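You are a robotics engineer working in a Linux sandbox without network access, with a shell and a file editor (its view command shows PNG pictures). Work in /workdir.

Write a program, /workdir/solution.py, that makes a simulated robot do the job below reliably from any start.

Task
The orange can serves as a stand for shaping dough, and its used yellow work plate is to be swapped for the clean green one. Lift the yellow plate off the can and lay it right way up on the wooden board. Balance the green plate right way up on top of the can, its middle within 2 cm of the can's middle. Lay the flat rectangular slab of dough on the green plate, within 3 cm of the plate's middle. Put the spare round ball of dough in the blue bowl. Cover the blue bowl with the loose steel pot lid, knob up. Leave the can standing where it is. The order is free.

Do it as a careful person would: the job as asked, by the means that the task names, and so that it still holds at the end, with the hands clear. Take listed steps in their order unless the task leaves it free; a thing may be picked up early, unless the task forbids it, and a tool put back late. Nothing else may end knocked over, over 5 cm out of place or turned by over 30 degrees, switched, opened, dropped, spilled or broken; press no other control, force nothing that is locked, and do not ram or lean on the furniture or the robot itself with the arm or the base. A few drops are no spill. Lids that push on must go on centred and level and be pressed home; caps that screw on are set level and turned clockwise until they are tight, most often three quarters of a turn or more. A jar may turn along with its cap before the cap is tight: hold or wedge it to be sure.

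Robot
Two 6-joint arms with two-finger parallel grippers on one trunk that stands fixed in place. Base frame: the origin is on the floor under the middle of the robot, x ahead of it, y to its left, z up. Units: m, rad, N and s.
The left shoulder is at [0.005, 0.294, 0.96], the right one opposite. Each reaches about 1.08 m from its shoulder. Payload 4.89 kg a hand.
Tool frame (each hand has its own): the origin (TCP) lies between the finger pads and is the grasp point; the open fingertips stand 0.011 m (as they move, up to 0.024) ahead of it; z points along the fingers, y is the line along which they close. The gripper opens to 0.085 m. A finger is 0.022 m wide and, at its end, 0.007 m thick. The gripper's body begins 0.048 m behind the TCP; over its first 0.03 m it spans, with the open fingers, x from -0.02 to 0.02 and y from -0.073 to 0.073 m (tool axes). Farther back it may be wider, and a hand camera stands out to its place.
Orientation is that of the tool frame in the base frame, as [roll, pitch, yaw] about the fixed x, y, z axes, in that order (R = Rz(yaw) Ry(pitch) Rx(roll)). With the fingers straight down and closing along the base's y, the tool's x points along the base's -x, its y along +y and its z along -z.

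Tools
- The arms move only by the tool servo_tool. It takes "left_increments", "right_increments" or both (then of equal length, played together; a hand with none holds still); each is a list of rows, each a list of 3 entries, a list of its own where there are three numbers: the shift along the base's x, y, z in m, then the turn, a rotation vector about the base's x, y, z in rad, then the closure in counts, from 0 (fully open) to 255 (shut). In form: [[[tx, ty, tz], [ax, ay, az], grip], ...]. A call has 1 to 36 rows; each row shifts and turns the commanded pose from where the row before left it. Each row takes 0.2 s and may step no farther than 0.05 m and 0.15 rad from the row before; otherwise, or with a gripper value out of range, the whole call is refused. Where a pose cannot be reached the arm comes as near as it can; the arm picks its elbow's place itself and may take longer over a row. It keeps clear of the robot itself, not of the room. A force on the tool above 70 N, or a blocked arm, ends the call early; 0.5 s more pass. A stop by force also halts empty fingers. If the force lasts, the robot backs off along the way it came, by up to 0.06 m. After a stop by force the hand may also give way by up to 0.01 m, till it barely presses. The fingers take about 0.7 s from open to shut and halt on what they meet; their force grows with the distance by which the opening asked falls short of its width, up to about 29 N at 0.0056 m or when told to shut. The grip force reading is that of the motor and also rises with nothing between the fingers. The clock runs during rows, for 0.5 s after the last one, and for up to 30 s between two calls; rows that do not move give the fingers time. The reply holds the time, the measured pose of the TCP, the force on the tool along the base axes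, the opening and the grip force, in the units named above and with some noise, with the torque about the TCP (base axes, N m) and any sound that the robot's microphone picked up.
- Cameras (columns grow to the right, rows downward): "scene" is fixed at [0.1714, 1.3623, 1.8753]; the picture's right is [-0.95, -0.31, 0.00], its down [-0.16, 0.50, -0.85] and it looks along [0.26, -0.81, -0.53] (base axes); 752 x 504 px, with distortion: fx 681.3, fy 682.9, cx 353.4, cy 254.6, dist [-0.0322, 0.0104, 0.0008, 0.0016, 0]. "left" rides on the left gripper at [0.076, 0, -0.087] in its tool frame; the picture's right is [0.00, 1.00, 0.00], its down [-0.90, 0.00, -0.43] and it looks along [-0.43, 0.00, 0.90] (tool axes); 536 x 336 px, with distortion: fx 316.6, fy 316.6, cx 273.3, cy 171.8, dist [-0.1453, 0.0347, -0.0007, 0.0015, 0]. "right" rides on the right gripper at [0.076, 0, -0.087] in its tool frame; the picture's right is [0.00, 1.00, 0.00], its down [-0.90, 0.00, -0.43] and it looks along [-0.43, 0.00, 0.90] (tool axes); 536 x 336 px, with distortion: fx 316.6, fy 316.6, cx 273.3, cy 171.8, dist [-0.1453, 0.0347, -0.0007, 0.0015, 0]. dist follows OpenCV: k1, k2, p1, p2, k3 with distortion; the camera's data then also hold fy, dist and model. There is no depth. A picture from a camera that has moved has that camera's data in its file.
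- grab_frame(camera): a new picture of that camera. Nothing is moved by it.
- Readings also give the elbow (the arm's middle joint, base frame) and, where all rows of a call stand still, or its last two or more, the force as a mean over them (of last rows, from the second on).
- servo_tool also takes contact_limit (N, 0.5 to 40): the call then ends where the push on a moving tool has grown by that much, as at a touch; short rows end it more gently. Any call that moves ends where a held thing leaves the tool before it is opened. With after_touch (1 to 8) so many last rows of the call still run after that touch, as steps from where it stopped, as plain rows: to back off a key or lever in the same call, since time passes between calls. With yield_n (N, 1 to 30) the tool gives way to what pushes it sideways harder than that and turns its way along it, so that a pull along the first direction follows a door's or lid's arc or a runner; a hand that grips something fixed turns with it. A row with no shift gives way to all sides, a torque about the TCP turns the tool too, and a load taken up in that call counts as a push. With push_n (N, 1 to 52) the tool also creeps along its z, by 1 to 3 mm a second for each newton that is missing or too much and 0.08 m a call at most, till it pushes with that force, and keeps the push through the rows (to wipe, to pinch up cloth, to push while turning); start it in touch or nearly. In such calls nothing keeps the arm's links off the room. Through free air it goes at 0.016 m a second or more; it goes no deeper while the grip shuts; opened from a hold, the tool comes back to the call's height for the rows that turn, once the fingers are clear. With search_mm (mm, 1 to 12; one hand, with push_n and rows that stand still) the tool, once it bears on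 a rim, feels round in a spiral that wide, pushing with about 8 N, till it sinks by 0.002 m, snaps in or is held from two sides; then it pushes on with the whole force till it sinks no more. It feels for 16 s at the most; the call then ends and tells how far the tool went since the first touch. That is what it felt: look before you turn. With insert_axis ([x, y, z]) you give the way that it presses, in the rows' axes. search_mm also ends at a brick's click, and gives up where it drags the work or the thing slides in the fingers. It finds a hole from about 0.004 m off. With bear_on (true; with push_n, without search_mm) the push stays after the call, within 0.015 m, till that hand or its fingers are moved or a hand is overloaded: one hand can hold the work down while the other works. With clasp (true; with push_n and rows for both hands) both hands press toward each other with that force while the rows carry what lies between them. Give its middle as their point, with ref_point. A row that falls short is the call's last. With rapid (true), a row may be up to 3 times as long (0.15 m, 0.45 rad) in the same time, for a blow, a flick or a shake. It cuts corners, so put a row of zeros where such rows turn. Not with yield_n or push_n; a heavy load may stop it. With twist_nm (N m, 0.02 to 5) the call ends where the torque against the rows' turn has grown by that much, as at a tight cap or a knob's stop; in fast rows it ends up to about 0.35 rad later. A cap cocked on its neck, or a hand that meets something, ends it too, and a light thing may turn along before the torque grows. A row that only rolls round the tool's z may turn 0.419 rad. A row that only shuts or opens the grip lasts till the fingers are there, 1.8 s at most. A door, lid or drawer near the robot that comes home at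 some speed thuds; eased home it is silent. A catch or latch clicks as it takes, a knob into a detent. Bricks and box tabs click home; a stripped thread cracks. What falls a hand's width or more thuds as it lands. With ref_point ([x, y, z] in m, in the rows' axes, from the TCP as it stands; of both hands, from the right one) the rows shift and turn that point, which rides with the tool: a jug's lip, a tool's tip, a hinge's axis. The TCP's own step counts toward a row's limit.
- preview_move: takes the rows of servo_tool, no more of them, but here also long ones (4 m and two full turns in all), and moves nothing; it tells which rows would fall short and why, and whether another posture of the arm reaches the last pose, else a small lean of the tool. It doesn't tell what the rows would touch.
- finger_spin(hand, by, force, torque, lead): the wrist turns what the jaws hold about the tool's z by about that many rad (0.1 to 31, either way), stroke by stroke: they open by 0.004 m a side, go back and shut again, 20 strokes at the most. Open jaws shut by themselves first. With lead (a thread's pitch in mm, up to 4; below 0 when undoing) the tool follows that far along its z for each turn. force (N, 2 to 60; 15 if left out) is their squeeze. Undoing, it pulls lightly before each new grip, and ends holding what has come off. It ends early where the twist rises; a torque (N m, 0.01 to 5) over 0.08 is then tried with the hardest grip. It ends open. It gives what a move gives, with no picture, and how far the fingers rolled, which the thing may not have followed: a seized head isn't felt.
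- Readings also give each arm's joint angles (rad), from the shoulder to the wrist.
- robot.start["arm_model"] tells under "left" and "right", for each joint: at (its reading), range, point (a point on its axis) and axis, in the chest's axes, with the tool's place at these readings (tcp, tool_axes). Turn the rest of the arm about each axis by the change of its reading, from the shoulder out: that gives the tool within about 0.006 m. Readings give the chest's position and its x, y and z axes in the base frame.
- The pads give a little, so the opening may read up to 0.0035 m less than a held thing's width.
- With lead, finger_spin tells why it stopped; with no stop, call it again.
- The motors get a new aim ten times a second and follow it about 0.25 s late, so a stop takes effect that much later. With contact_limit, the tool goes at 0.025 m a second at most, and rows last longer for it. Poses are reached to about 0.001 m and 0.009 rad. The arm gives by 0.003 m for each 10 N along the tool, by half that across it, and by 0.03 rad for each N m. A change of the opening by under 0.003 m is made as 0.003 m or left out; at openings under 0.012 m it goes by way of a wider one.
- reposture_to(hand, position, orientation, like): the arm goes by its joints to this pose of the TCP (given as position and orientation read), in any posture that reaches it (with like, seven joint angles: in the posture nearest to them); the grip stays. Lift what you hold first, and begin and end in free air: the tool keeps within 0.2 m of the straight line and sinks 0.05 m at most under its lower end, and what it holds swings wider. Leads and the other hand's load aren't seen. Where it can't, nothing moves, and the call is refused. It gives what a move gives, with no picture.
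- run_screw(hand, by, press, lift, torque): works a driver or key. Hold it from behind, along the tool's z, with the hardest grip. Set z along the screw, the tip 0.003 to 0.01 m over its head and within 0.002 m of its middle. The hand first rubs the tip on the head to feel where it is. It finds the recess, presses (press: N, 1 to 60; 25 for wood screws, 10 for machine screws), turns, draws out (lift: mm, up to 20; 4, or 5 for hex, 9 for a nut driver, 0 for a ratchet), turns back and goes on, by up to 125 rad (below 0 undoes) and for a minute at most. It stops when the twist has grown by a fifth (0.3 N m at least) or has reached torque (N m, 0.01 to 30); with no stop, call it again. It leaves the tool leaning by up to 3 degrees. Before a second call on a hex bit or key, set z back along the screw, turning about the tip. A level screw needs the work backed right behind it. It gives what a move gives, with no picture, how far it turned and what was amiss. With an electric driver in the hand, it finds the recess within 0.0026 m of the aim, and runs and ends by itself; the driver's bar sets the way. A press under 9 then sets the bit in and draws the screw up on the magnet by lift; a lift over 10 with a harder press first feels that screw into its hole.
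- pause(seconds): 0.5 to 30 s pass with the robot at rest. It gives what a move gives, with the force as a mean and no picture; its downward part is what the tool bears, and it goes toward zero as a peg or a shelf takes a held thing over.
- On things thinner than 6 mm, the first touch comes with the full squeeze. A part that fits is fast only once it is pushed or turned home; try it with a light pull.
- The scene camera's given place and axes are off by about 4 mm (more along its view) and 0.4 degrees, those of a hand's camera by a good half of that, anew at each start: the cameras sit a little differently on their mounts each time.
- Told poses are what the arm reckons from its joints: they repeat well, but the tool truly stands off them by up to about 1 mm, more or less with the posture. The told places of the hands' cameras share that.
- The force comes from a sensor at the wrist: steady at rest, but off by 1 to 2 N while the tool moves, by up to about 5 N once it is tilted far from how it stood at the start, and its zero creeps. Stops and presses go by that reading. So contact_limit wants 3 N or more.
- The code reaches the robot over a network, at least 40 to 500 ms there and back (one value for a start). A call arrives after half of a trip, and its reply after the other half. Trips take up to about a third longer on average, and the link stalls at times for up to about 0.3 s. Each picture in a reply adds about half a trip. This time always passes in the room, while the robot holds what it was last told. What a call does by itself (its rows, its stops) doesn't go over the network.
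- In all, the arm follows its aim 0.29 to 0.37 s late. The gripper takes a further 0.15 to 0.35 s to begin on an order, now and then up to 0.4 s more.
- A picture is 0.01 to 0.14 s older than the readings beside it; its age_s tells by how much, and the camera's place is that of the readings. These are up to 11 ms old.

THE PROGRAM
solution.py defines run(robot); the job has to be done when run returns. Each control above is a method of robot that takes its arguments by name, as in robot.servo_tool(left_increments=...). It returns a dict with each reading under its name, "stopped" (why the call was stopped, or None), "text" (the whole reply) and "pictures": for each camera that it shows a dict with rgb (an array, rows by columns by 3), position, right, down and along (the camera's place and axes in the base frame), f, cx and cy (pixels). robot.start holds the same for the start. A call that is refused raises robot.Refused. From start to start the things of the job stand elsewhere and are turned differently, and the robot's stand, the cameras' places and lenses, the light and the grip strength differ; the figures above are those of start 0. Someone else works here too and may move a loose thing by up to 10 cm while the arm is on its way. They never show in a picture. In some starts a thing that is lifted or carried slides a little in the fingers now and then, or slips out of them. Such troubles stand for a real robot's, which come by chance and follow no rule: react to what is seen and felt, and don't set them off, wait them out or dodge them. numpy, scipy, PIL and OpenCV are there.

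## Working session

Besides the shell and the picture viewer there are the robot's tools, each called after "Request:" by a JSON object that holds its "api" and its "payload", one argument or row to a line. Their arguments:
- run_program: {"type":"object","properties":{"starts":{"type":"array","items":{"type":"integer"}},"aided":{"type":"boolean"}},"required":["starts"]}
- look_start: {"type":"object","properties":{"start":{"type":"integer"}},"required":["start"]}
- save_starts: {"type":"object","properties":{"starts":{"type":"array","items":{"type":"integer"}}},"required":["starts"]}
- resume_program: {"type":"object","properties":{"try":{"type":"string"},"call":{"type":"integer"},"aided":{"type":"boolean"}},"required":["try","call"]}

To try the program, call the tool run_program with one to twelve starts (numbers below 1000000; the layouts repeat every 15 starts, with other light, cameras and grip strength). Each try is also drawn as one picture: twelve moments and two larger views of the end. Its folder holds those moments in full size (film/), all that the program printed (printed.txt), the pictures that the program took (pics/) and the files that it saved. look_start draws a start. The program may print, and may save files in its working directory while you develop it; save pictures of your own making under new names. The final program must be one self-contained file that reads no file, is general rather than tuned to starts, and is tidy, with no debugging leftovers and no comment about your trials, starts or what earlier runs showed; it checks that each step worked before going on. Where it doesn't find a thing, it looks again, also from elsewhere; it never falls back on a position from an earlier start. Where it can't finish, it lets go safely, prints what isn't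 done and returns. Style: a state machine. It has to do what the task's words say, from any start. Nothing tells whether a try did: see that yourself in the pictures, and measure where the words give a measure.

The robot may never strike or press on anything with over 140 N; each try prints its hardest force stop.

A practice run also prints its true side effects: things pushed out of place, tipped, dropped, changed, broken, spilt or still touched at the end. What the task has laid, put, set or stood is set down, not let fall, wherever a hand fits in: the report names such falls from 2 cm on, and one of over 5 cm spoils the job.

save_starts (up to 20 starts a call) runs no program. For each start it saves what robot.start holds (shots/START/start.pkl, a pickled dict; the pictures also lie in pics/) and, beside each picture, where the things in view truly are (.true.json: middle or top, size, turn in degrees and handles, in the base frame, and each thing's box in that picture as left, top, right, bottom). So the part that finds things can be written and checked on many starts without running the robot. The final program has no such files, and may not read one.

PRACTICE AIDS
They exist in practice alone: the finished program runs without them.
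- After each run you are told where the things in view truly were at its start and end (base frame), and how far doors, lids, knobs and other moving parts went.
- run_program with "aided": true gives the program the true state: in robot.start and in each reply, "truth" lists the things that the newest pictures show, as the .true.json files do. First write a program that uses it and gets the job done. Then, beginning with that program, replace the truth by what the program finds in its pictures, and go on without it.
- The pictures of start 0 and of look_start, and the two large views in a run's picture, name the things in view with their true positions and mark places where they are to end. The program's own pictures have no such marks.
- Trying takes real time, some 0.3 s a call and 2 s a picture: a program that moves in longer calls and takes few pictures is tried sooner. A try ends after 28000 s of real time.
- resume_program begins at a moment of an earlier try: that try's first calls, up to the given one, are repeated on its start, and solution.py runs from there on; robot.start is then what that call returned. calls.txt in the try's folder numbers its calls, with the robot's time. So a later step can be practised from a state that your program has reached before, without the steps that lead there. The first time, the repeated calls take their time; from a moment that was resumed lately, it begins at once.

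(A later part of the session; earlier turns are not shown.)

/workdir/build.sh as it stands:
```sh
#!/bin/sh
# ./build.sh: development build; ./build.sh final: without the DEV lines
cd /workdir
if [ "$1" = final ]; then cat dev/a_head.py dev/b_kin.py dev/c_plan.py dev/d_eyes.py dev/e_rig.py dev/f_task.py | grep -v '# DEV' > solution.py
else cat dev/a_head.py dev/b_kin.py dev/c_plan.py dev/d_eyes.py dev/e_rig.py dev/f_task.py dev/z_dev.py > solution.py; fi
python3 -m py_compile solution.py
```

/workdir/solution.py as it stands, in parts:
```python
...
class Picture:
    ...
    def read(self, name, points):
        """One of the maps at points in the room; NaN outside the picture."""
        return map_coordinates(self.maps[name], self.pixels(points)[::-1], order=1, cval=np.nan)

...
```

```bash
cd /workdir && sed -n 1,300p dev/f_task.py
```

```text
# ---------------------------------------------------------------- the job

STEPS = {
    "yellow": "lay the yellow plate on the board",
    "green": "balance the green plate on the can",
    "slab": "lay the slab of dough on the green plate",
    "ball": "put the ball of dough in the bowl",
    "lid": "cover the bowl with the lid",
}
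SUPPORTS = {"yellow": "board", "green": "can", "slab": "green", "ball": "bowl", "lid": "bowl"}
CENTRED = {"yellow": 0.1, "green": 0.014, "slab": 0.023, "ball": 0.045, "lid": 0.014}    # leave room for error
REST_CAMERA = {"left": np.array([0.27, 0.42, 1.30]), "right": np.array([0.24, -0.25, 1.30])}
HOVER = 0.025           # height at which a carried thing waits over its place
SQUEEZES = {"slab": (0.89, 1.7), "ball": (0.97, 2.1)}    # first opening by the width, and the force (N) that holds
NUDGE_COST = 0.01       # how much clearance it is worth to do without a push
RUN_UP = 0.008          # how far the pushing fingers go before they meet the slab
MOST_TRIES, MOST_VIEWS, MOST_SETBACKS = 8, 8, 30


def other_hand(hand):
    return HANDS[hand == "left"]


def aimed(camera_at, target, spin=0.0):
    """Tool pose(s) whose camera has the target a little above the picture's middle."""
    line = unit(target - camera_at)
    right = unit(np.cross(UP, line))
    spin = np.asarray(spin, float)[..., None]
    right = np.cos(spin) * right + np.sin(spin) * np.cross(line, right)
    along = unit(line + 0.16 * np.cross(line, right))
    R = np.stack([right, np.cross(along, right), along], -1) @ CAMERA_AXES
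    return camera_at - R @ CAMERA_AT, R


def spots_for(name, support):
    """Places (x, y, z, cost) for the middle of a thing's underside on its support."""
    middle = seat(support, name)
    if name == "yellow":
        return [(*(middle + k * support.R[:, 0]), 0.2 * abs(k)) for k in (0, -0.03, 0.03)]
    if name == "ball":
        shifts = [0 * UP] + [0.012 * heading(a) for a in (0.4, -0.6, -1.6)]
        return [(*(middle + above * UP + shift), 0.6 * above) for above in (0, 0.006, 0.014) for shift in shifts]
    return [(*middle, 0.0)]


def is_near(a, b, shift, swing):
    return np.linalg.norm(a[0] - b[0]) < shift and Rotation.from_matrix(a[1] @ b[1].T).magnitude() < swing


@dataclass
class Plan:
    name: str
    hand: str
    grasp: Poses
    score: float
    push: np.ndarray = None    # set where the thing is to be pushed by so much rather than taken

    @property
    def waiting(self):
        return way_out(self.name, self.grasp.p, self.grasp.R), self.grasp.R


def best_score(plans):
    return max((plan.score for plan in plans), default=-np.inf)


class Job:
    """The state machine. Each state is a method that returns the next state."""

    def __init__(self, robot):
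        self.refused = robot.Refused
        self.rig = Rig(robot)
        self.eyes = Eyes(self.rig)
        self.things = self.eyes.things
        self.supports = dict(SUPPORTS)
        self.tries = dict.fromkeys(STEPS, 0)
        self.views = dict.fromkeys(SHAPES, 0)
        self.failed = {name: [] for name in STEPS}    # tool orientations with which a grasp did not hold
        self.setbacks = self.refusals = 0
        self.made_room = False
        self.plan = self.missing = self.origin = self.place = None

    def run(self):
        state = self.begin
        while state:
            log('STATE', state.__name__, self.plan and (self.plan.name, self.plan.hand), self.rig.reading['time'])  # DEV
            try:
                state = state()
            except (Setback, self.refused) as setback:
                print(f"Setback in {state.__name__}: {setback}")
                log(f"SETBACK in {state.__name__}: {setback}")  # DEV
                self.setbacks += 1
                state = self.recover if self.setbacks < MOST_SETBACKS + 5 else None
        self.supports = SUPPORTS
        for name, words in STEPS.items():
            if not self.is_done(name):
                print(f"Not done: {words}.")

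    # ---- what is known

    @property
    def held(self):
        return next(iter(self.eyes.carried.values()), None)

    def rests_on(self, name, support, within):
        if not (self.eyes.knows(name) and self.eyes.knows(support)):
            return False
        offset = self.things[name].p - seat(self.things[support], name)
        return np.linalg.norm(offset[:2]) < within and abs(offset[2]) < {"ball": 0.025, "slab": 0.012}.get(name, 0.008)

    def is_done(self, name):
        support = self.supports[name]
        if name in self.eyes.carried or not self.rests_on(name, support, CENTRED[name]):
            return False
        thing, support = self.things[name], self.things[support]
        if name == "yellow" and np.any(np.abs((thing.p - support.p) @ support.R)[:2] > BOARD[:2] / 2 - 0.06):
            return False
        return name == "ball" or thing.tilt < 0.15

    def is_ready(self, name):
        if not (self.eyes.knows(name) and self.eyes.knows(self.supports[name])):
            return False
        if name == "green":
            return not self.rests_on("yellow", "can", 0.1)
        if name == "slab":
            return self.things["green"].tilt < 0.1
        if name == "ball":
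            return not any(self.rests_on(cover, "bowl", 0.1) for cover in (*PLATES, "lid"))
        return name == "yellow" or self.is_done("ball")

    def under(self, thing):
        """The name of what a thing lies on."""
        supports = [other for other in self.eyes.others(thing.name) if self.eyes.bears(other, thing.name, thing.p)
                    and abs(seat(other, thing.name)[2] - thing.p[2]) < 0.012]
        return supports[0].name if supports else "counter"

    def has_hold(self):
        """Whether the newest picture or the fingers tell that the thing is still in the hand."""
        held, hand = self.held, self.eyes.carrier
        if held.name in self.eyes.seen and np.linalg.norm(self.things[held.name].p - self.origin.p) > 0.006:
            between_pads = lattice(np.array([-0.01, 0, 0.01])[:, None], 0, fingertip(held_width(held)) - np.array([0.002, 0.012]))
            if thing_distance(held, between_pads).min() < 0.004:
                return True
        if held.name in DOUGH:
            return self.rig.squeeze(hand) > 1.0 or self.rig.steady_squeeze(hand) > 0.4
        return self.rig.width(hand) > 0.5 * held_width(held)

    def rest_pose(self, hand):
        return aimed(REST_CAMERA[hand], self.eyes.room.corner + [0.2, 0.36, 0.02])

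    def space(self, hand, things=None, other_at_rest=False):
        other = other_hand(hand)
        hull = self.rig.arms[other].hull(*self.rest_pose(other), FULL_OPEN) if other_at_rest else self.rig.hull(other)
        return Space(self.rig.arms[hand], self.eyes.room, (things or self.things).values(), hull)

    # ---- planning

    def rated_placements(self, space, held, things):
        support = things[self.supports[held.name]]
        options = placements(held, spots_for(held.name, support))
        return options, rate_placements(space.without(*self.riders(held.name)), held, options, support.name)

    def riders(self, name):
        return [rider for rider in DOUGH if name in PLATES and (rider in self.eyes.carried or self.rests_on(rider, name, 0.08))]

    def plans(self, name, hands, things, pushes=3):
        """Ways to go on with a thing, the best first. A slab that is hemmed in is first pushed clear."""
        found = self.takings(name, hands, things)
        for later_pushes in range(pushes if name == "slab" else 0):
            if not found or (not later_pushes and best_score(found) < -NUDGE_COST):
                found += self.nudges(hands, things, later_pushes)
        return sorted(found, key=lambda plan: -plan.score)

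    def nudges(self, hands, things, later_pushes):
        """Ways to push the slab over the counter to where it can be taken, after so many more pushes at most."""
        slab, found = things["slab"], []
        if self.under(slab) != "counter":
            return found
        spaces = {hand: self.space(hand, things, other_at_rest=True) for hand in hands}
        for side, askew in product(np.arange(4) * np.pi / 2, (0, -0.35, 0.35, -0.7, 0.7)):
            ahead = heading(slab.yaw + side + askew)
            options = pushing_poses(slab, ahead)
            for far in (0.025, 0.05, 0.08, 0.11):
                push = (far + RUN_UP) * ahead
                rated = {hand: rate_pushes(space, slab, options, push) for hand, space in spaces.items()}
                if max(map(np.max, rated.values())) == -np.inf:
                    break
                later = self.plans("slab", HANDS, dict(things, slab=replace(slab, p=slab.p + far * ahead)), later_pushes)
                then = best_score(later) - 0.03 * far - 0.006 * abs(askew)
                found += [Plan("slab", hand, options[i], min(scores[i], then) + 0.2 * scores[i] - NUDGE_COST, push)
                          for hand, scores in rated.items() for i in np.argsort(-scores)[:2]]
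        return [plan for plan in found if plan.score > -np.inf]

    def takings(self, name, hands, things):
        """Ways to take a thing from which it can also be set down."""
        found = []
        for hand in hands:
            space = self.space(hand, things, other_at_rest=True)
            options = grasps(things[name])
            scores = rate_grasps(space, things[name], options, self.under(things[name]))
            for R in self.failed[name]:
                scores -= 0.004 * (np.abs(options.R[..., 1] @ R[:, 1]) > 0.9) * (options.R[..., 2] @ R[:, 2] > 0.85)
            placed, best = {}, -np.inf
            for i in np.argsort(-scores)[:150]:
                if scores[i] == -np.inf or scores[i] < best - 0.004:
                    break
                style = 0 if name == "ball" else options.style[i]
                if style not in placed and len(placed) < 12:
                    held = expected_hold(things[name], options.p[i], options.R[i])
                    placed[style] = self.rated_placements(space, held, things)[1].max()
                score = min(scores[i], placed.get(style, -np.inf)) + 0.2 * scores[i]
                if score > -np.inf:
                    found.append(Plan(name, hand, options[i], score))
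                    best = max(best, min(score, scores[i]))
        return found

    def slab_prospect(self, support=None):
        """The score of the best plan for the slab, with the green plate where it is or on a support."""
        green = Thing("green", seat(self.things[support], "green"), np.eye(3)) if support else self.things["green"]
        return best_score(self.plans("slab", HANDS, dict(self.things, green=green)))

    def slab_comes_first(self):
        """Whether the green plate, once on the can, would be in the way of taking the slab."""
        afterwards = self.slab_prospect("can")
        return afterwards < 0.005 and self.slab_prospect() > afterwards + 0.003

    def green_should_move(self):
        """With no way to the slab: whether the green plate on the bowl would open one, or is there in vain."""
        if self.made_room:
            return self.supports["green"] == "bowl"
        bowl_is_open = self.eyes.knows("bowl") and not self.rests_on("lid", "bowl", 0.1)
        return bowl_is_open and self.slab_prospect("bowl") > -np.inf

    def shortlist(self, hand, options, scores, count=6):
        """Indices of a few good poses that differ in the arm's posture, the best and nearest first."""
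        arm = self.rig.arms[hand]
        q = arm.joints(options.p, options.R)[0]
        scores = scores - 0.0015 * np.abs(q - arm.joints(*self.rig.pose(hand))[0]) @ JOINT_EFFORT
        chosen = []
        while len(chosen) < count and scores.max() > -np.inf:
            chosen.append(int(np.argmax(scores)))
            scores = np.where(np.abs(q - q[chosen[-1]]) @ JOINT_EFFORT < 0.4, -np.inf, scores)
        return chosen

    # ---- moving

    def router(self, hand, width=None):
        space = self.space(hand)
        if self.held and hand == self.eyes.carrier:
            return Router(space.without(*self.eyes.carried), self.rig.width(hand), self.held)
        return Router(space, max(self.rig.asked[hand], width or 0))

    def travel(self, hand, pose, width=None):
        """Goes to a pose by a clear way. Returns False, without moving, where there is none."""
        router = self.router(hand, width)
        legs = router.find(self.rig.pose(hand), pose)
        if legs is None:
            log('  no route', hand, np.round(pose[0], 3), router.narrows[:2, 3].round(4))  # DEV
            return False
        if width is not None:
            self.rig.ask(hand, width)
        loaded = router.load is not None
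        p, R = map(np.concatenate, zip(*legs))
        gaps = router.gaps(p, R)
        to_corner = np.concatenate([np.minimum(np.arange(len(leg)), np.arange(len(leg))[::-1]) for leg, _ in legs])
        pace = np.minimum(0.9 * minimum_filter1d(gaps, 9), 0.008 + 0.003 * to_corner).clip(0.008, 0.024 if loaded else 0.034)
        log('  travel', hand, np.round(pose[0], 3), 'legs', [(len(l[0]), round(float(router.gaps(*l).min()), 4)) for l in legs])  # DEV
        halts = np.linspace(0, len(p) - 1, 2 + loaded * (len(p) // 30)).astype(int)
        for first, last in zip(halts, halts[1:]):
            if first:
                self.check_hold(*HANDS)
                if np.any(self.router(hand).gaps(p[first:], R[first:]) < np.minimum(0.5 * gaps[first:] - 0.002, 0.006)):
                    raise Setback("the way ahead is no longer clear")
            part = slice(first, last + 1)
            stopped = self.rig.play(hand, *paced(p[part], R[part], pace[part]))
            if stopped or np.linalg.norm(self.rig.pose(hand)[0] - p[last]) > 0.008:
                raise Setback(stopped or f"the {hand} hand fell short of its goal")
        return True

    def rest(self, hand):
        pose = self.rest_pose(hand)
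        return is_near(self.rig.pose(hand), pose, 0.01, 0.1) or self.travel(hand, pose, FULL_OPEN if self.rig.pose(hand)[0][2] > COUNTER_TOP + 0.25 else None)

    def view(self, hand, name, target):
        """Brings a hand's camera to where it has a free view of a thing's place."""
        around, rise, spin, far, _ = grid(np.radians(np.arange(0, 360, 20)), np.radians([25, 40, 55, 70, 85]),
                                          np.radians(np.arange(0, 360, 45)), [0.26, 0.34])
        offset = far[:, None] * (np.cos(rise)[:, None] * heading(around) + np.sin(rise)[:, None] * UP)
        p, R = aimed(target + offset, target, spin)
        space = self.space(hand)
        gap = space.clearance(p, R, FULL_OPEN)
        line = target + np.linspace(0.1, 0.8, 24)[:, None, None] * offset
        free = np.minimum(space.distance(line, len(offset), ("counter", name)).min(0), 0.04)
        effort = np.abs(space.arm.joints(p, R)[0] - space.arm.joints(*self.rig.pose(hand))[0]) @ JOINT_EFFORT
        score = np.where((gap > 0.02) & (effort > 0.3), 25 * free + (free > 0.003) + 0.6 * rise - 0.2 * effort - 2 * far, -np.inf)
        return any(self.travel(hand, (p[i], R[i])) for i in np.argsort(-score)[:4] if score[i] > -np.inf)

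    def back_out(self, hand, name):
```

```bash
cd /workdir && sed -n 301,600p dev/f_task.py; cat dev/z_dev.py
```

```text
        p, R = self.rig.pose(hand)
        return self.rig.straight(hand, way_out(name, p, R), R, 0.008)

    def hover_over(self, options, scores):
        """Carries the held thing over the best of the placements that it can get to. Returns its index."""
        hand = self.eyes.carrier
        return next((i for i in self.shortlist(hand, options, scores)
                     if self.travel(hand, (options.p[i] + HOVER * UP, options.R[i]))), None)

    def check_hold(self, *cameras):
        self.eyes.look(*cameras)
        log('  hold', self.held.name, self.held.p.round(4), 'tilt %.1f' % np.degrees(self.things[self.held.name].tilt), 'seen', self.held.name in self.eyes.seen, 'w', self.rig.width(self.eyes.carrier), 'ff', self.rig.squeeze(self.eyes.carrier))  # DEV
        if not self.has_hold():
            raise Setback(f"the {self.held.name} has slipped out")

    def close_on_dough(self, hand, held):
        """Closes only a little short of the dough's width, and afresh a little further while that is too loose."""
        part, firm = SQUEEZES[held.name]
        width = part * held_width(held)
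        firm += 0.3 * min(len(self.failed[held.name]), 2)
        for again in range(3):
            if again:
                self.rig.open_to(hand, float(self.plan.grasp.width))
            self.rig.open_to(hand, width)
            self.rig.cradling.add(hand)
            force = self.rig.steady_squeeze(hand)
            log('    squeeze', round(width, 4), self.rig.width(hand), round(force, 1))  # DEV
            if force > firm:
                return True
            width -= min(0.0015 * (firm + 0.8 - force), 0.003)
        return force > 0.6 * firm

    def close_on_solid(self, hand, held):
        self.rig.open_to(hand, 0.0)
        for _ in range(2):
            log('    closed', self.rig.width(hand), self.rig.squeeze(hand))  # DEV
            if abs(self.rig.width(hand) - held_width(held)) < (0.003 if held.name in PLATES else 0.006):
                return True
            self.rig.pause()
        return False

    # ---- states

    def begin(self):
        self.eyes.update()
        for hand in HANDS:
            self.rest(hand)
        self.eyes.look(*MOUNTS)
        self.eyes.room = measure_room(self.eyes.pictures)
        log('  room', self.eyes.room)  # DEV
        return self.choose

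    def survey(self):
        for hand in HANDS:
            self.rest(hand)
        self.eyes.look(*MOUNTS)
        return self.choose

    def choose(self):
        """Looks for what is missing, goes on with what is held, or picks the next step that can be done."""
        giving_up = self.setbacks >= MOST_SETBACKS
        if self.is_done("slab") or self.tries["slab"] >= MOST_TRIES:
            self.supports["green"] = "can"
        waiting = [name for name in STEPS if not self.is_done(name) and self.tries[name] < MOST_TRIES]
        if self.held:
            needed = [self.supports[self.held.name]]
        else:
            needed = ["yellow", "board", "can"] if "yellow" in waiting else SHAPES
        self.views.update({name: 0 for name in SHAPES if self.eyes.knows(name)})
        self.missing = next((name for name in needed if not self.eyes.knows(name) and self.views[name] < MOST_VIEWS), None)
        if self.missing and not giving_up:
            return self.seek
        if self.held:
            return self.put_aside if giving_up or self.refusals > 3 or not self.eyes.knows(needed[0]) else self.carry
        self.eyes.orient_ball()
        ready = [name for name in waiting if self.is_ready(name) and not giving_up]
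        if ready[:2] == ["green", "slab"] and self.slab_comes_first():
            ready = ready[1::-1] + ready[2:]
        for name in ready:
            plans = self.plans(name, HANDS, self.things)
            if plans:
                self.plan = plans[0]
                self.tries[name] += 1
                return self.reach
            if name == "slab" and self.green_should_move():
                return self.make_room
        return self.finish

    def make_room(self):
        """Sends the green plate back onto the bowl, out of the slab's way, or from there to the can for good."""
        self.supports["green"] = "can" if self.made_room else "bowl"
        self.made_room = True
        return self.choose

    def seek(self):
        """Looks for a thing where it was last and then, view by view, where it could be hidden."""
        name = self.missing
        self.views[name] += 1
        target = self.things[name].p if name in self.things and self.views[name] == 1 else self.eyes.hiding_place(name)
        free = [hand for hand in HANDS if not (self.held and hand == self.eyes.carrier)]
        log('  seek', name, target.round(3))  # DEV
        for hand in sorted(free, key=lambda hand: np.linalg.norm(self.rig.pose(hand)[0] - target)):
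            if other_hand(hand) in free:
                self.rest(other_hand(hand))
            if self.view(hand, name, target + 0.01 * UP):
                break
        self.eyes.look(*MOUNTS)
        return self.choose

    def reach(self):
        """Takes a close look, and brings the open fingers before the thing."""
        name, hand = self.plan.name, self.plan.hand
        self.rest(other_hand(hand))
        self.view(hand, name, self.things[name].at(0.03))
        self.eyes.look(*HANDS)
        self.eyes.orient_ball()
        for _ in range(4):
            before = self.things.get(name)
            plans = self.plans(name, [hand], self.things) if self.is_ready(name) and not self.is_done(name) else []
            plan = next((plan for plan in plans[:6] if self.travel(hand, plan.waiting, float(plan.grasp.width))), None)
            if plan is None:
                break
            g = plan.grasp; log('  plan', name, hand, 'score %.4f w %.3f' % (plan.score, g.width), 'p', g.p.round(4), 'z', g.R[:, 2].round(2), 'y', g.R[:, 1].round(2))  # DEV
            self.eyes.look(*HANDS)
            if not self.eyes.knows(name):
                break
            thing = self.things[name]
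            self.plan = replace(plan, grasp=plan.grasp.following(before, thing))
            rating = rate_grasps(self.space(hand), thing, self.plan.grasp[None], self.under(thing))[0]
            if is_near(self.plan.waiting, plan.waiting, 0.005, 0.1) and rating > -np.inf:
                return self.grasp if plan.push is None else self.nudge
        return self.choose

    def nudge(self):
        """Lowers the shut fingers behind the slab and pushes it gently."""
        hand, start, slab = self.plan.hand, self.plan.grasp, self.things["slab"]
        self.rig.straight(hand, *self.plan.waiting, 0.005)
        stopped = (self.rig.straight(hand, start.p, start.R, 0.005, contact_limit=4)
                   or self.rig.straight(hand, start.p + self.plan.push, start.R, 0.005, contact_limit=5))
        p, ahead = self.rig.pose(hand)[0], unit(self.plan.push)
        log('  nudged', (p - start.p).round(3), stopped)  # DEV
        self.eyes.expect(replace(slab, p=slab.p + max((p - start.p) @ ahead - RUN_UP, 0) * ahead), 0.1 * LYING)
        self.rig.straight(hand, p - 0.004 * ahead, start.R, 0.005)
        self.back_out(hand, "slab")
        self.eyes.look(*HANDS)
        return self.choose

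    def grasp(self):
        name, hand, grasp = self.plan.name, self.plan.hand, self.plan.grasp
        self.rig.straight(hand, *self.plan.waiting, 0.005)
        stopped = self.rig.straight(hand, grasp.p, grasp.R, 0.005, contact_limit=5)
        log('  at grasp err', np.round(self.rig.pose(hand)[0] - grasp.p, 4), stopped)  # DEV
        before = self.things[name]
        self.eyes.look(*HANDS)
        if not self.eyes.knows(name) or not is_near((before.p, before.R), (self.things[name].p, self.things[name].R), 0.006, 0.15):
            raise Setback(f"the {name} has moved")
        held = expected_hold(self.things[name], *self.rig.pose(hand))
        arrived = np.linalg.norm(self.rig.pose(hand)[0] - grasp.p) < 0.004
        if not (arrived and (self.close_on_dough if name in DOUGH else self.close_on_solid)(hand, held)):
            self.failed[name].append(grasp.R)
            raise Setback(f"the fingers did not get a grip on the {name}")
        self.origin, self.refusals = self.things[name], 0
        self.eyes.take_up(hand, held, self.riders(name))
        return self.lift

    def lift(self):
        """Draws the thing clear of its neighbours and raises it, again if it droops onto its support."""
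        hand = self.eyes.carrier
        aside = np.vstack([0 * UP, *(far * heading(np.arange(16) * np.pi / 8) for far in (0.005, 0.01))])
        for again in range(3):
            router, (p, R) = self.router(hand), self.rig.pose(hand)
            frames, below = np.tile(R, (len(aside), 1, 1)), ("counter", self.under(self.origin))
            gaps = np.min([router.space.clearance(p + rise * UP + aside, frames, router.width, router.load, below)
                           for rise in (0.003, 0.01, 0.018)], axis=0)
            best = np.argmax(np.minimum(gaps, 0.008) - 0.2 * np.linalg.norm(aside, axis=1))
            if again and (gaps[best] < LEAST_GAP or router.gaps(p[None], R[None])[0] > 0.005):
                break
            path = p + aside[best] + np.array([0.002, 0.004, 0.008, 0.013, 0.018])[:, None] * UP
            log('  lift', aside[best].round(3), gaps[[0, best]].round(4))  # DEV
            stopped = self.rig.play(hand, path, frames[:len(path)])
            if stopped:
                raise Setback(stopped)
            self.check_hold(*HANDS)
        return self.choose

    def carry(self):
        """Brings the thing over its place, and corrects for how it hangs and for where the place now is."""
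        hand, support = self.eyes.carrier, self.supports[self.held.name]
        chosen = None
        for _ in range(5):
            options, scores = self.rated_placements(self.router(hand).space, self.held, self.things)
            if chosen is not None and scores[chosen] > -np.inf:
                self.place = options[chosen]
                log('  place score %.4f' % scores[chosen], 'p', self.place.p.round(4), 'z', self.place.R[:, 2].round(2))  # DEV
                if is_near(self.rig.pose(hand), (self.place.p + HOVER * UP, self.place.R), 0.008, 0.25 if self.held.name in DOUGH else 0.1):
                    return self.set_down
            if chosen is not None:
                scores -= 0.01 * Rotation.from_matrix(options.R @ self.rig.pose(hand)[1].T).magnitude()
                scores[chosen] += 0.002
            chosen = self.hover_over(options, scores)
            if chosen is None:
                return self.put_aside
            self.check_hold(*HANDS)
            if not self.eyes.knows(support):
                return self.choose
        raise Setback(f"the {self.held.name} does not stay over its place")

    def set_down(self):
        name, hand, place = self.held.name, self.eyes.carrier, self.place
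        support = self.supports[name]
        self.rig.straight(hand, place.p + HOVER * UP, place.R, 0.005)
        before = self.things[support]
        stopped = self.rig.straight(hand, place.p - 0.008 * UP, place.R, 0.004, contact_limit=5 if name == "lid" else 3)
        log('  down err', np.round(self.rig.pose(hand)[0] - place.p, 4), 'F', self.rig.reading[hand + '_wrist_force'], 'w', self.rig.width(hand), stopped)  # DEV
        self.check_hold(*HANDS)
        if not self.eyes.knows(support) or flat_distance(before.p, self.things[support].p) > 0.008:
            raise Setback(f"the {support} has moved")
        if self.rig.pose(hand)[0][2] - place.p[2] > 0.009 + 0.002 * self.refusals:
            self.refusals += 1
            raise Setback(f"the {name} met something above its place")
        return self.release

    def put_aside(self):
        """Sets the thing down where it came from or on a free part of the counter, or else right below."""
        hand, held = self.eyes.carrier, self.held
        free = (self.eyes.room.corner + lattice(np.arange(0.1, 0.4, 0.07)[:, None], np.arange(0.12, 0.75, 0.07), 0)).reshape(-1, 3)
        options = placements(held, [(*self.origin.p, 0.0)] + [(*spot, 0.005) for spot in free])
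        chosen = None
        if self.setbacks < MOST_SETBACKS + 2:
            chosen = self.hover_over(options, rate_placements(self.router(hand).space, held, options, self.under(self.origin)))
        self.failed[held.name].append(self.plan.grasp.R)
        p, R = self.rig.pose(hand)
        drop = HOVER if chosen is not None else absolute(held, p, R).p[2] - COUNTER_TOP
        self.rig.straight(hand, p - (drop + 0.008) * UP, R, 0.004, contact_limit=3)
        return self.release

    def release(self):
        name, hand, width = self.held.name, self.eyes.carrier, release_width(self.held)
        self.eyes.let_go()
        self.rig.open_to(hand, width, 0.003 * UP if name in PLATES else 0 * UP)
        stopped = self.back_out(hand, name)
        if stopped:
            raise Setback(stopped)
        self.eyes.look(*HANDS)
        return self.choose

    def recover(self):
        """Goes on with a thing that is still held; else draws the empty hand back and looks afresh."""
        self.rig.pause()
        if self.held:
            hand = self.eyes.carrier
            self.eyes.look(*MOUNTS)
            log('  hold', self.held.name, self.held.p.round(4), 'seen', self.held.name in self.eyes.seen, 'w', self.rig.width(hand), 'ff', self.rig.squeeze(hand))  # DEV
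            if self.has_hold():
                return self.lift if self.router(hand).gaps(*(part[None] for part in self.rig.pose(hand)))[0] < 0.003 else self.choose
            self.failed[self.held.name].append(self.plan.grasp.R)
            self.eyes.let_go()
        if self.plan and self.rig.pose(self.plan.hand)[0][2] < COUNTER_TOP + 0.2:
            hand, name = self.plan.hand, self.plan.name
            self.rig.open_to(hand, max(self.rig.asked[hand], float(self.plan.grasp.width)))
            p, R = self.rig.pose(hand)
            gaps = self.router(hand).gaps(np.array([p, way_out(name, p, R)]), np.array([R, R]))
            if gaps[1] > min(gaps[0], 0.003):
                self.back_out(hand, name)
        return self.survey

    def finish(self):
        """Draws both hands back, and takes up again whatever a last look shows to be undone."""
        done = [name for name in STEPS if self.is_done(name)]
        for hand in HANDS:
            self.rest(hand)
        self.eyes.look(*MOUNTS)
        if all(map(self.is_done, done)):
            return None
        raise Setback("a finished step has come undone")


def run(robot):
    Job(robot).run()


import pickle, time
LOG = open('log.txt', 'w')
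def log(*a): print(*a, file=LOG, flush=True)
NAMES={'fruit plate':'yellow','bread plate':'green','peach can':'can','soup bowl':'bowl','pot lid':'lid','wooden board':'board','dough slab':'slab','dough ball':'ball'}
HEIGHT={'yellow':PLATE_H,'green':PLATE_H,'can':CAN_H,'bowl':BOWL_H,'lid':LID_H,'board':BOARD[2],'slab':SLAB[2],'ball':BALL_H}
DEV=dict(n=0,raw={},job=None,first=1)
def dev_save(rig,cam,pic,truth):
    DEV['n']+=1
    for t in truth or ():
        if t['name'] in NAMES: DEV['raw'][NAMES[t['name']]]=dict(t,at=DEV['n'])
    pic=dict(pic); pic['rgb']=cv2.imencode('.png',np.ascontiguousarray(pic['rgb']))[1]
    e=DEV['job']
    state=e and dict(things={n:(t.p,t.R) for n,t in e.things.items()},doubted=set(e.doubted),carried={n:(t.p,t.R) for n,t in e.carried.items()},carrier=e.carrier,mounts={k:v.copy() for k,v in e.mounts.items()},cov=e.covariance.astype('f8'),room=(e.room.front,e.room.wall))
    pickle.dump(dict(cam=cam,pic=pic,truth=dict(DEV['raw']),reading={k:v for k,v in rig.reading.items() if k not in('pictures','truth','text','arm_model')},state=state),open('shot_%03d.pkl'%DEV['n'],'wb'))
def dev_shot(rig,cam):
    r=rig.robot.grab_frame(camera=cam); dev_save(rig,cam,r['pictures'][cam],r.get('truth')); return r['pictures'][cam]
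_update=Eyes.update
def dev_update(self):
    if DEV['job'] is None:
        DEV['job']=self
        for cam,pic in self.rig.reading['pictures'].items(): dev_save(self.rig,cam,pic,self.rig.reading.get('truth'))
    t0=time.process_time(); _update(self); o='  look %d %s %.1fs'%(DEV['n'],''.join(p.camera[0] for p in self.pictures),time.process_time()-t0)
    for n in SHAPES:
        t=DEV['raw'].get(n); fresh=t and t['at']>=DEV['first']
        if n not in self.things: o+=' %s:--'%n[:3]; continue
        e=t and fresh and '%.0f'%(1e3*np.linalg.norm(self.things[n].at(HEIGHT[n]/2)-t['centre']))
        o+=' %s:%s%s%s'%(n[:3],e or '','?' if n in self.doubted else '+' if n in self.seen else '.','h(%s)'%(t and t['tilt']) if n in self.carried else '')
    log(o); DEV['first']=DEV['n']+1
Eyes.update=dev_update
_run=run
def run(robot):
    _run(robot)
    for n,t in DEV['job'].things.items(): log('END',n,t.at(HEIGHT[n]/2).round(4),'yaw %.0f tilt %.0f'%(np.degrees(t.yaw),np.degrees(t.tilt)))
```

```bash
cd /workdir && for f in a_head b_kin c_plan d_eyes e_rig f_task; do grep -v '# DEV' dev/$f.py | awk -v f=$f 'length>120 {print f": "$0}'; done; ./build.sh final; python3 - <<'E'
import ast,re,collections
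src=open('/workdir/solution.py').read()
t=ast.parse(src)
names=set()
for n in ast.walk(t):
    if isinstance(n,(ast.FunctionDef,ast.ClassDef)): names.add(n.name)
    if isinstance(n,ast.alias): names.add(n.asname or n.name)
    if isinstance(n,ast.Name) and isinstance(n.ctx,ast.Store): names.add(n.id)
    if isinstance(n,ast.Attribute) and isinstance(n.ctx,ast.Store): names.add(n.attr)
    if isinstance(n,ast.arg): names.add(n.arg)
w=collections.Counter(re.findall(r'[A-Za-z_]\w*',src))
print('once:',[n for n in names if w[n]<2])
for fn in ast.walk(t):
    if isinstance(fn,ast.FunctionDef):
        st={n.id for n in ast.walk(fn) if isinstance(n,ast.Name) and isinstance(n.ctx,ast.Store)}|{a.arg for a in fn.args.args}
        ld={n.id for n in ast.walk(fn) if isinstance(n,ast.Name) and isinstance(n.ctx,ast.Load)}
        u=st-ld-{'_','self'}
        if u: print(fn.name,u)
E
```

```text
b_kin:     "bowl": ([(0, 0.003), (BOWL_FOOT_R, 0.003), (0.05, 0.014), (0.059, 0.031), (BOWL_R - 0.002, BOWL_H - 0.003)], 0.003),
c_plan:         around, spot, lean, roll, _ = grid(around[::2], range(len(spots)), LEANS[2:-2], np.radians([-24, -12, 0, 12, 24]))
c_plan: MOVES = [(*step, 0) for step in product((-1, 0, 1), repeat=3) if 0 < np.abs(step).sum() < 3] + [(0, 0, 0, 1), (0, 0, 0, -1)]
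d_eyes:     seam = sum(np.clip(shade - np.roll(shade, k, 0), low, high) for k, low, high in ((7, 0, 0.4), (3, 0, 0.2), (-4, -0.1, 0.1)))
d_eyes:     **dict.fromkeys(PLATES, rings((PLATE_FOOT_R + 0.001, 0), (PLATE_R, PLATE_H - 0.004), (PLATE_R - 0.001, PLATE_H - 0.0015))),
d_eyes:     "bowl": rings((0.031, 0), (0.052, 0.015), (0.061, 0.032), (BOWL_R + 0.001, BOWL_H - 0.004), (BOWL_R, BOWL_H - 0.001)),
d_eyes:             weighted = leeway @ slopes.T / (2 * tolerance ** 2 * (1 + ((slopes @ change - out) / (0.5 * tolerance + span - 0.003)) ** 2))
d_eyes: SLIPS = np.array([(0, 0, 0), (0.2, 0, 0), (-0.2, 0, 0), *((0, angle, 0) for angle in (0.3, -0.3, 0.6, -0.6, 0.9, -0.9))])
d_eyes:         return [thing for thing in self.things.values() if thing.name != name and (self.knows(thing.name) or thing.name in self.carried)]
d_eyes:         heights = [seat(other, thing.name)[2] for other in self.others(thing.name) if self.bears(other, thing.name, thing.p)]
d_eyes:             rows[:, SLOTS[s.picture.camera]] = -leverage(s.points, s.normals, s.picture.eye) @ block_diag(*[s.picture.axes.T] * 2)
d_eyes:         return slopes, np.concatenate(misses), slopes @ self.covariance @ slopes.T + block_diag(*(s.noise() for s in seen))
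d_eyes:                 seen += [sight(s.picture, guess, [], leeway, LID_RIM, "disc") for s in seen if s.picture.camera == self.carrier]
d_eyes:         good = [replace(s, roughness=0.003) if name in DOUGH and s.picture.camera == self.carrier else s for s in seen if s.confirms]
d_eyes:         counter = (self.room.corner + lattice(np.arange(0.02, 0.5, spacing)[:, None], np.arange(0.04, 0.86, spacing), 0)).reshape(-1, 3)
d_eyes:         return reduce(np.minimum, (thing_distance(other, points) for other in self.others(name)), np.ones(places.shape[:-1])) > 0.002
d_eyes:         places = places[sum(np.nan_to_num(picture.read(name, places[:, None] + body[::2])).sum(1) for picture in self.pictures) > 1]
d_eyes:             score += weight * np.nan_to_num(picture.read(name, places[:, None, None] + points @ turns.transpose(0, 2, 1))).mean(-1)
d_eyes:                 and any(evidence([sight(own.picture, guess, others, LYING)]) > evidence([own]) + 0.15 for guess in guesses))
e_rig:             rows = [[shift.tolist(), spin.tolist(), closure] for shift, spin in zip(shifts[first:first + 36], turns[first:])]
f_task:             between_pads = lattice(np.array([-0.01, 0, 0.01])[:, None], 0, fingertip(held_width(held)) - np.array([0.002, 0.012]))
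f_task:         return [rider for rider in DOUGH if name in PLATES and (rider in self.eyes.carried or self.rests_on(rider, name, 0.08))]
f_task:                 later = self.plans("slab", HANDS, dict(things, slab=replace(slab, p=slab.p + far * ahead)), later_pushes)
f_task:         pace = np.minimum(0.9 * minimum_filter1d(gaps, 9), 0.008 + 0.003 * to_corner).clip(0.008, 0.024 if loaded else 0.034)
f_task:         return is_near(self.rig.pose(hand), pose, 0.01, 0.1) or self.travel(hand, pose, FULL_OPEN if self.rig.pose(hand)[0][2] > COUNTER_TOP + 0.25 else None)
f_task:         score = np.where((gap > 0.02) & (effort > 0.3), 25 * free + (free > 0.003) + 0.6 * rise - 0.2 * effort - 2 * far, -np.inf)
f_task:         self.missing = next((name for name in needed if not self.eyes.knows(name) and self.views[name] < MOST_VIEWS), None)
f_task:         if not self.eyes.knows(name) or not is_near((before.p, before.R), (self.things[name].p, self.things[name].R), 0.006, 0.15):
f_task:                 if is_near(self.rig.pose(hand), (self.place.p + HOVER * UP, self.place.R), 0.008, 0.25 if self.held.name in DOUGH else 0.1):
f_task:         free = (self.eyes.room.corner + lattice(np.arange(0.1, 0.4, 0.07)[:, None], np.arange(0.12, 0.75, 0.07), 0)).reshape(-1, 3)
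f_task:             chosen = self.hover_over(options, rate_placements(self.router(hand).space, held, options, self.under(self.origin)))
f_task:                 return self.lift if self.router(hand).gaps(*(part[None] for part in self.rig.pose(hand)))[0] < 0.003 else self.choose
once: ['__getitem__']
nudge {'stopped'}
grasp {'stopped'}
set_down {'stopped'}
```

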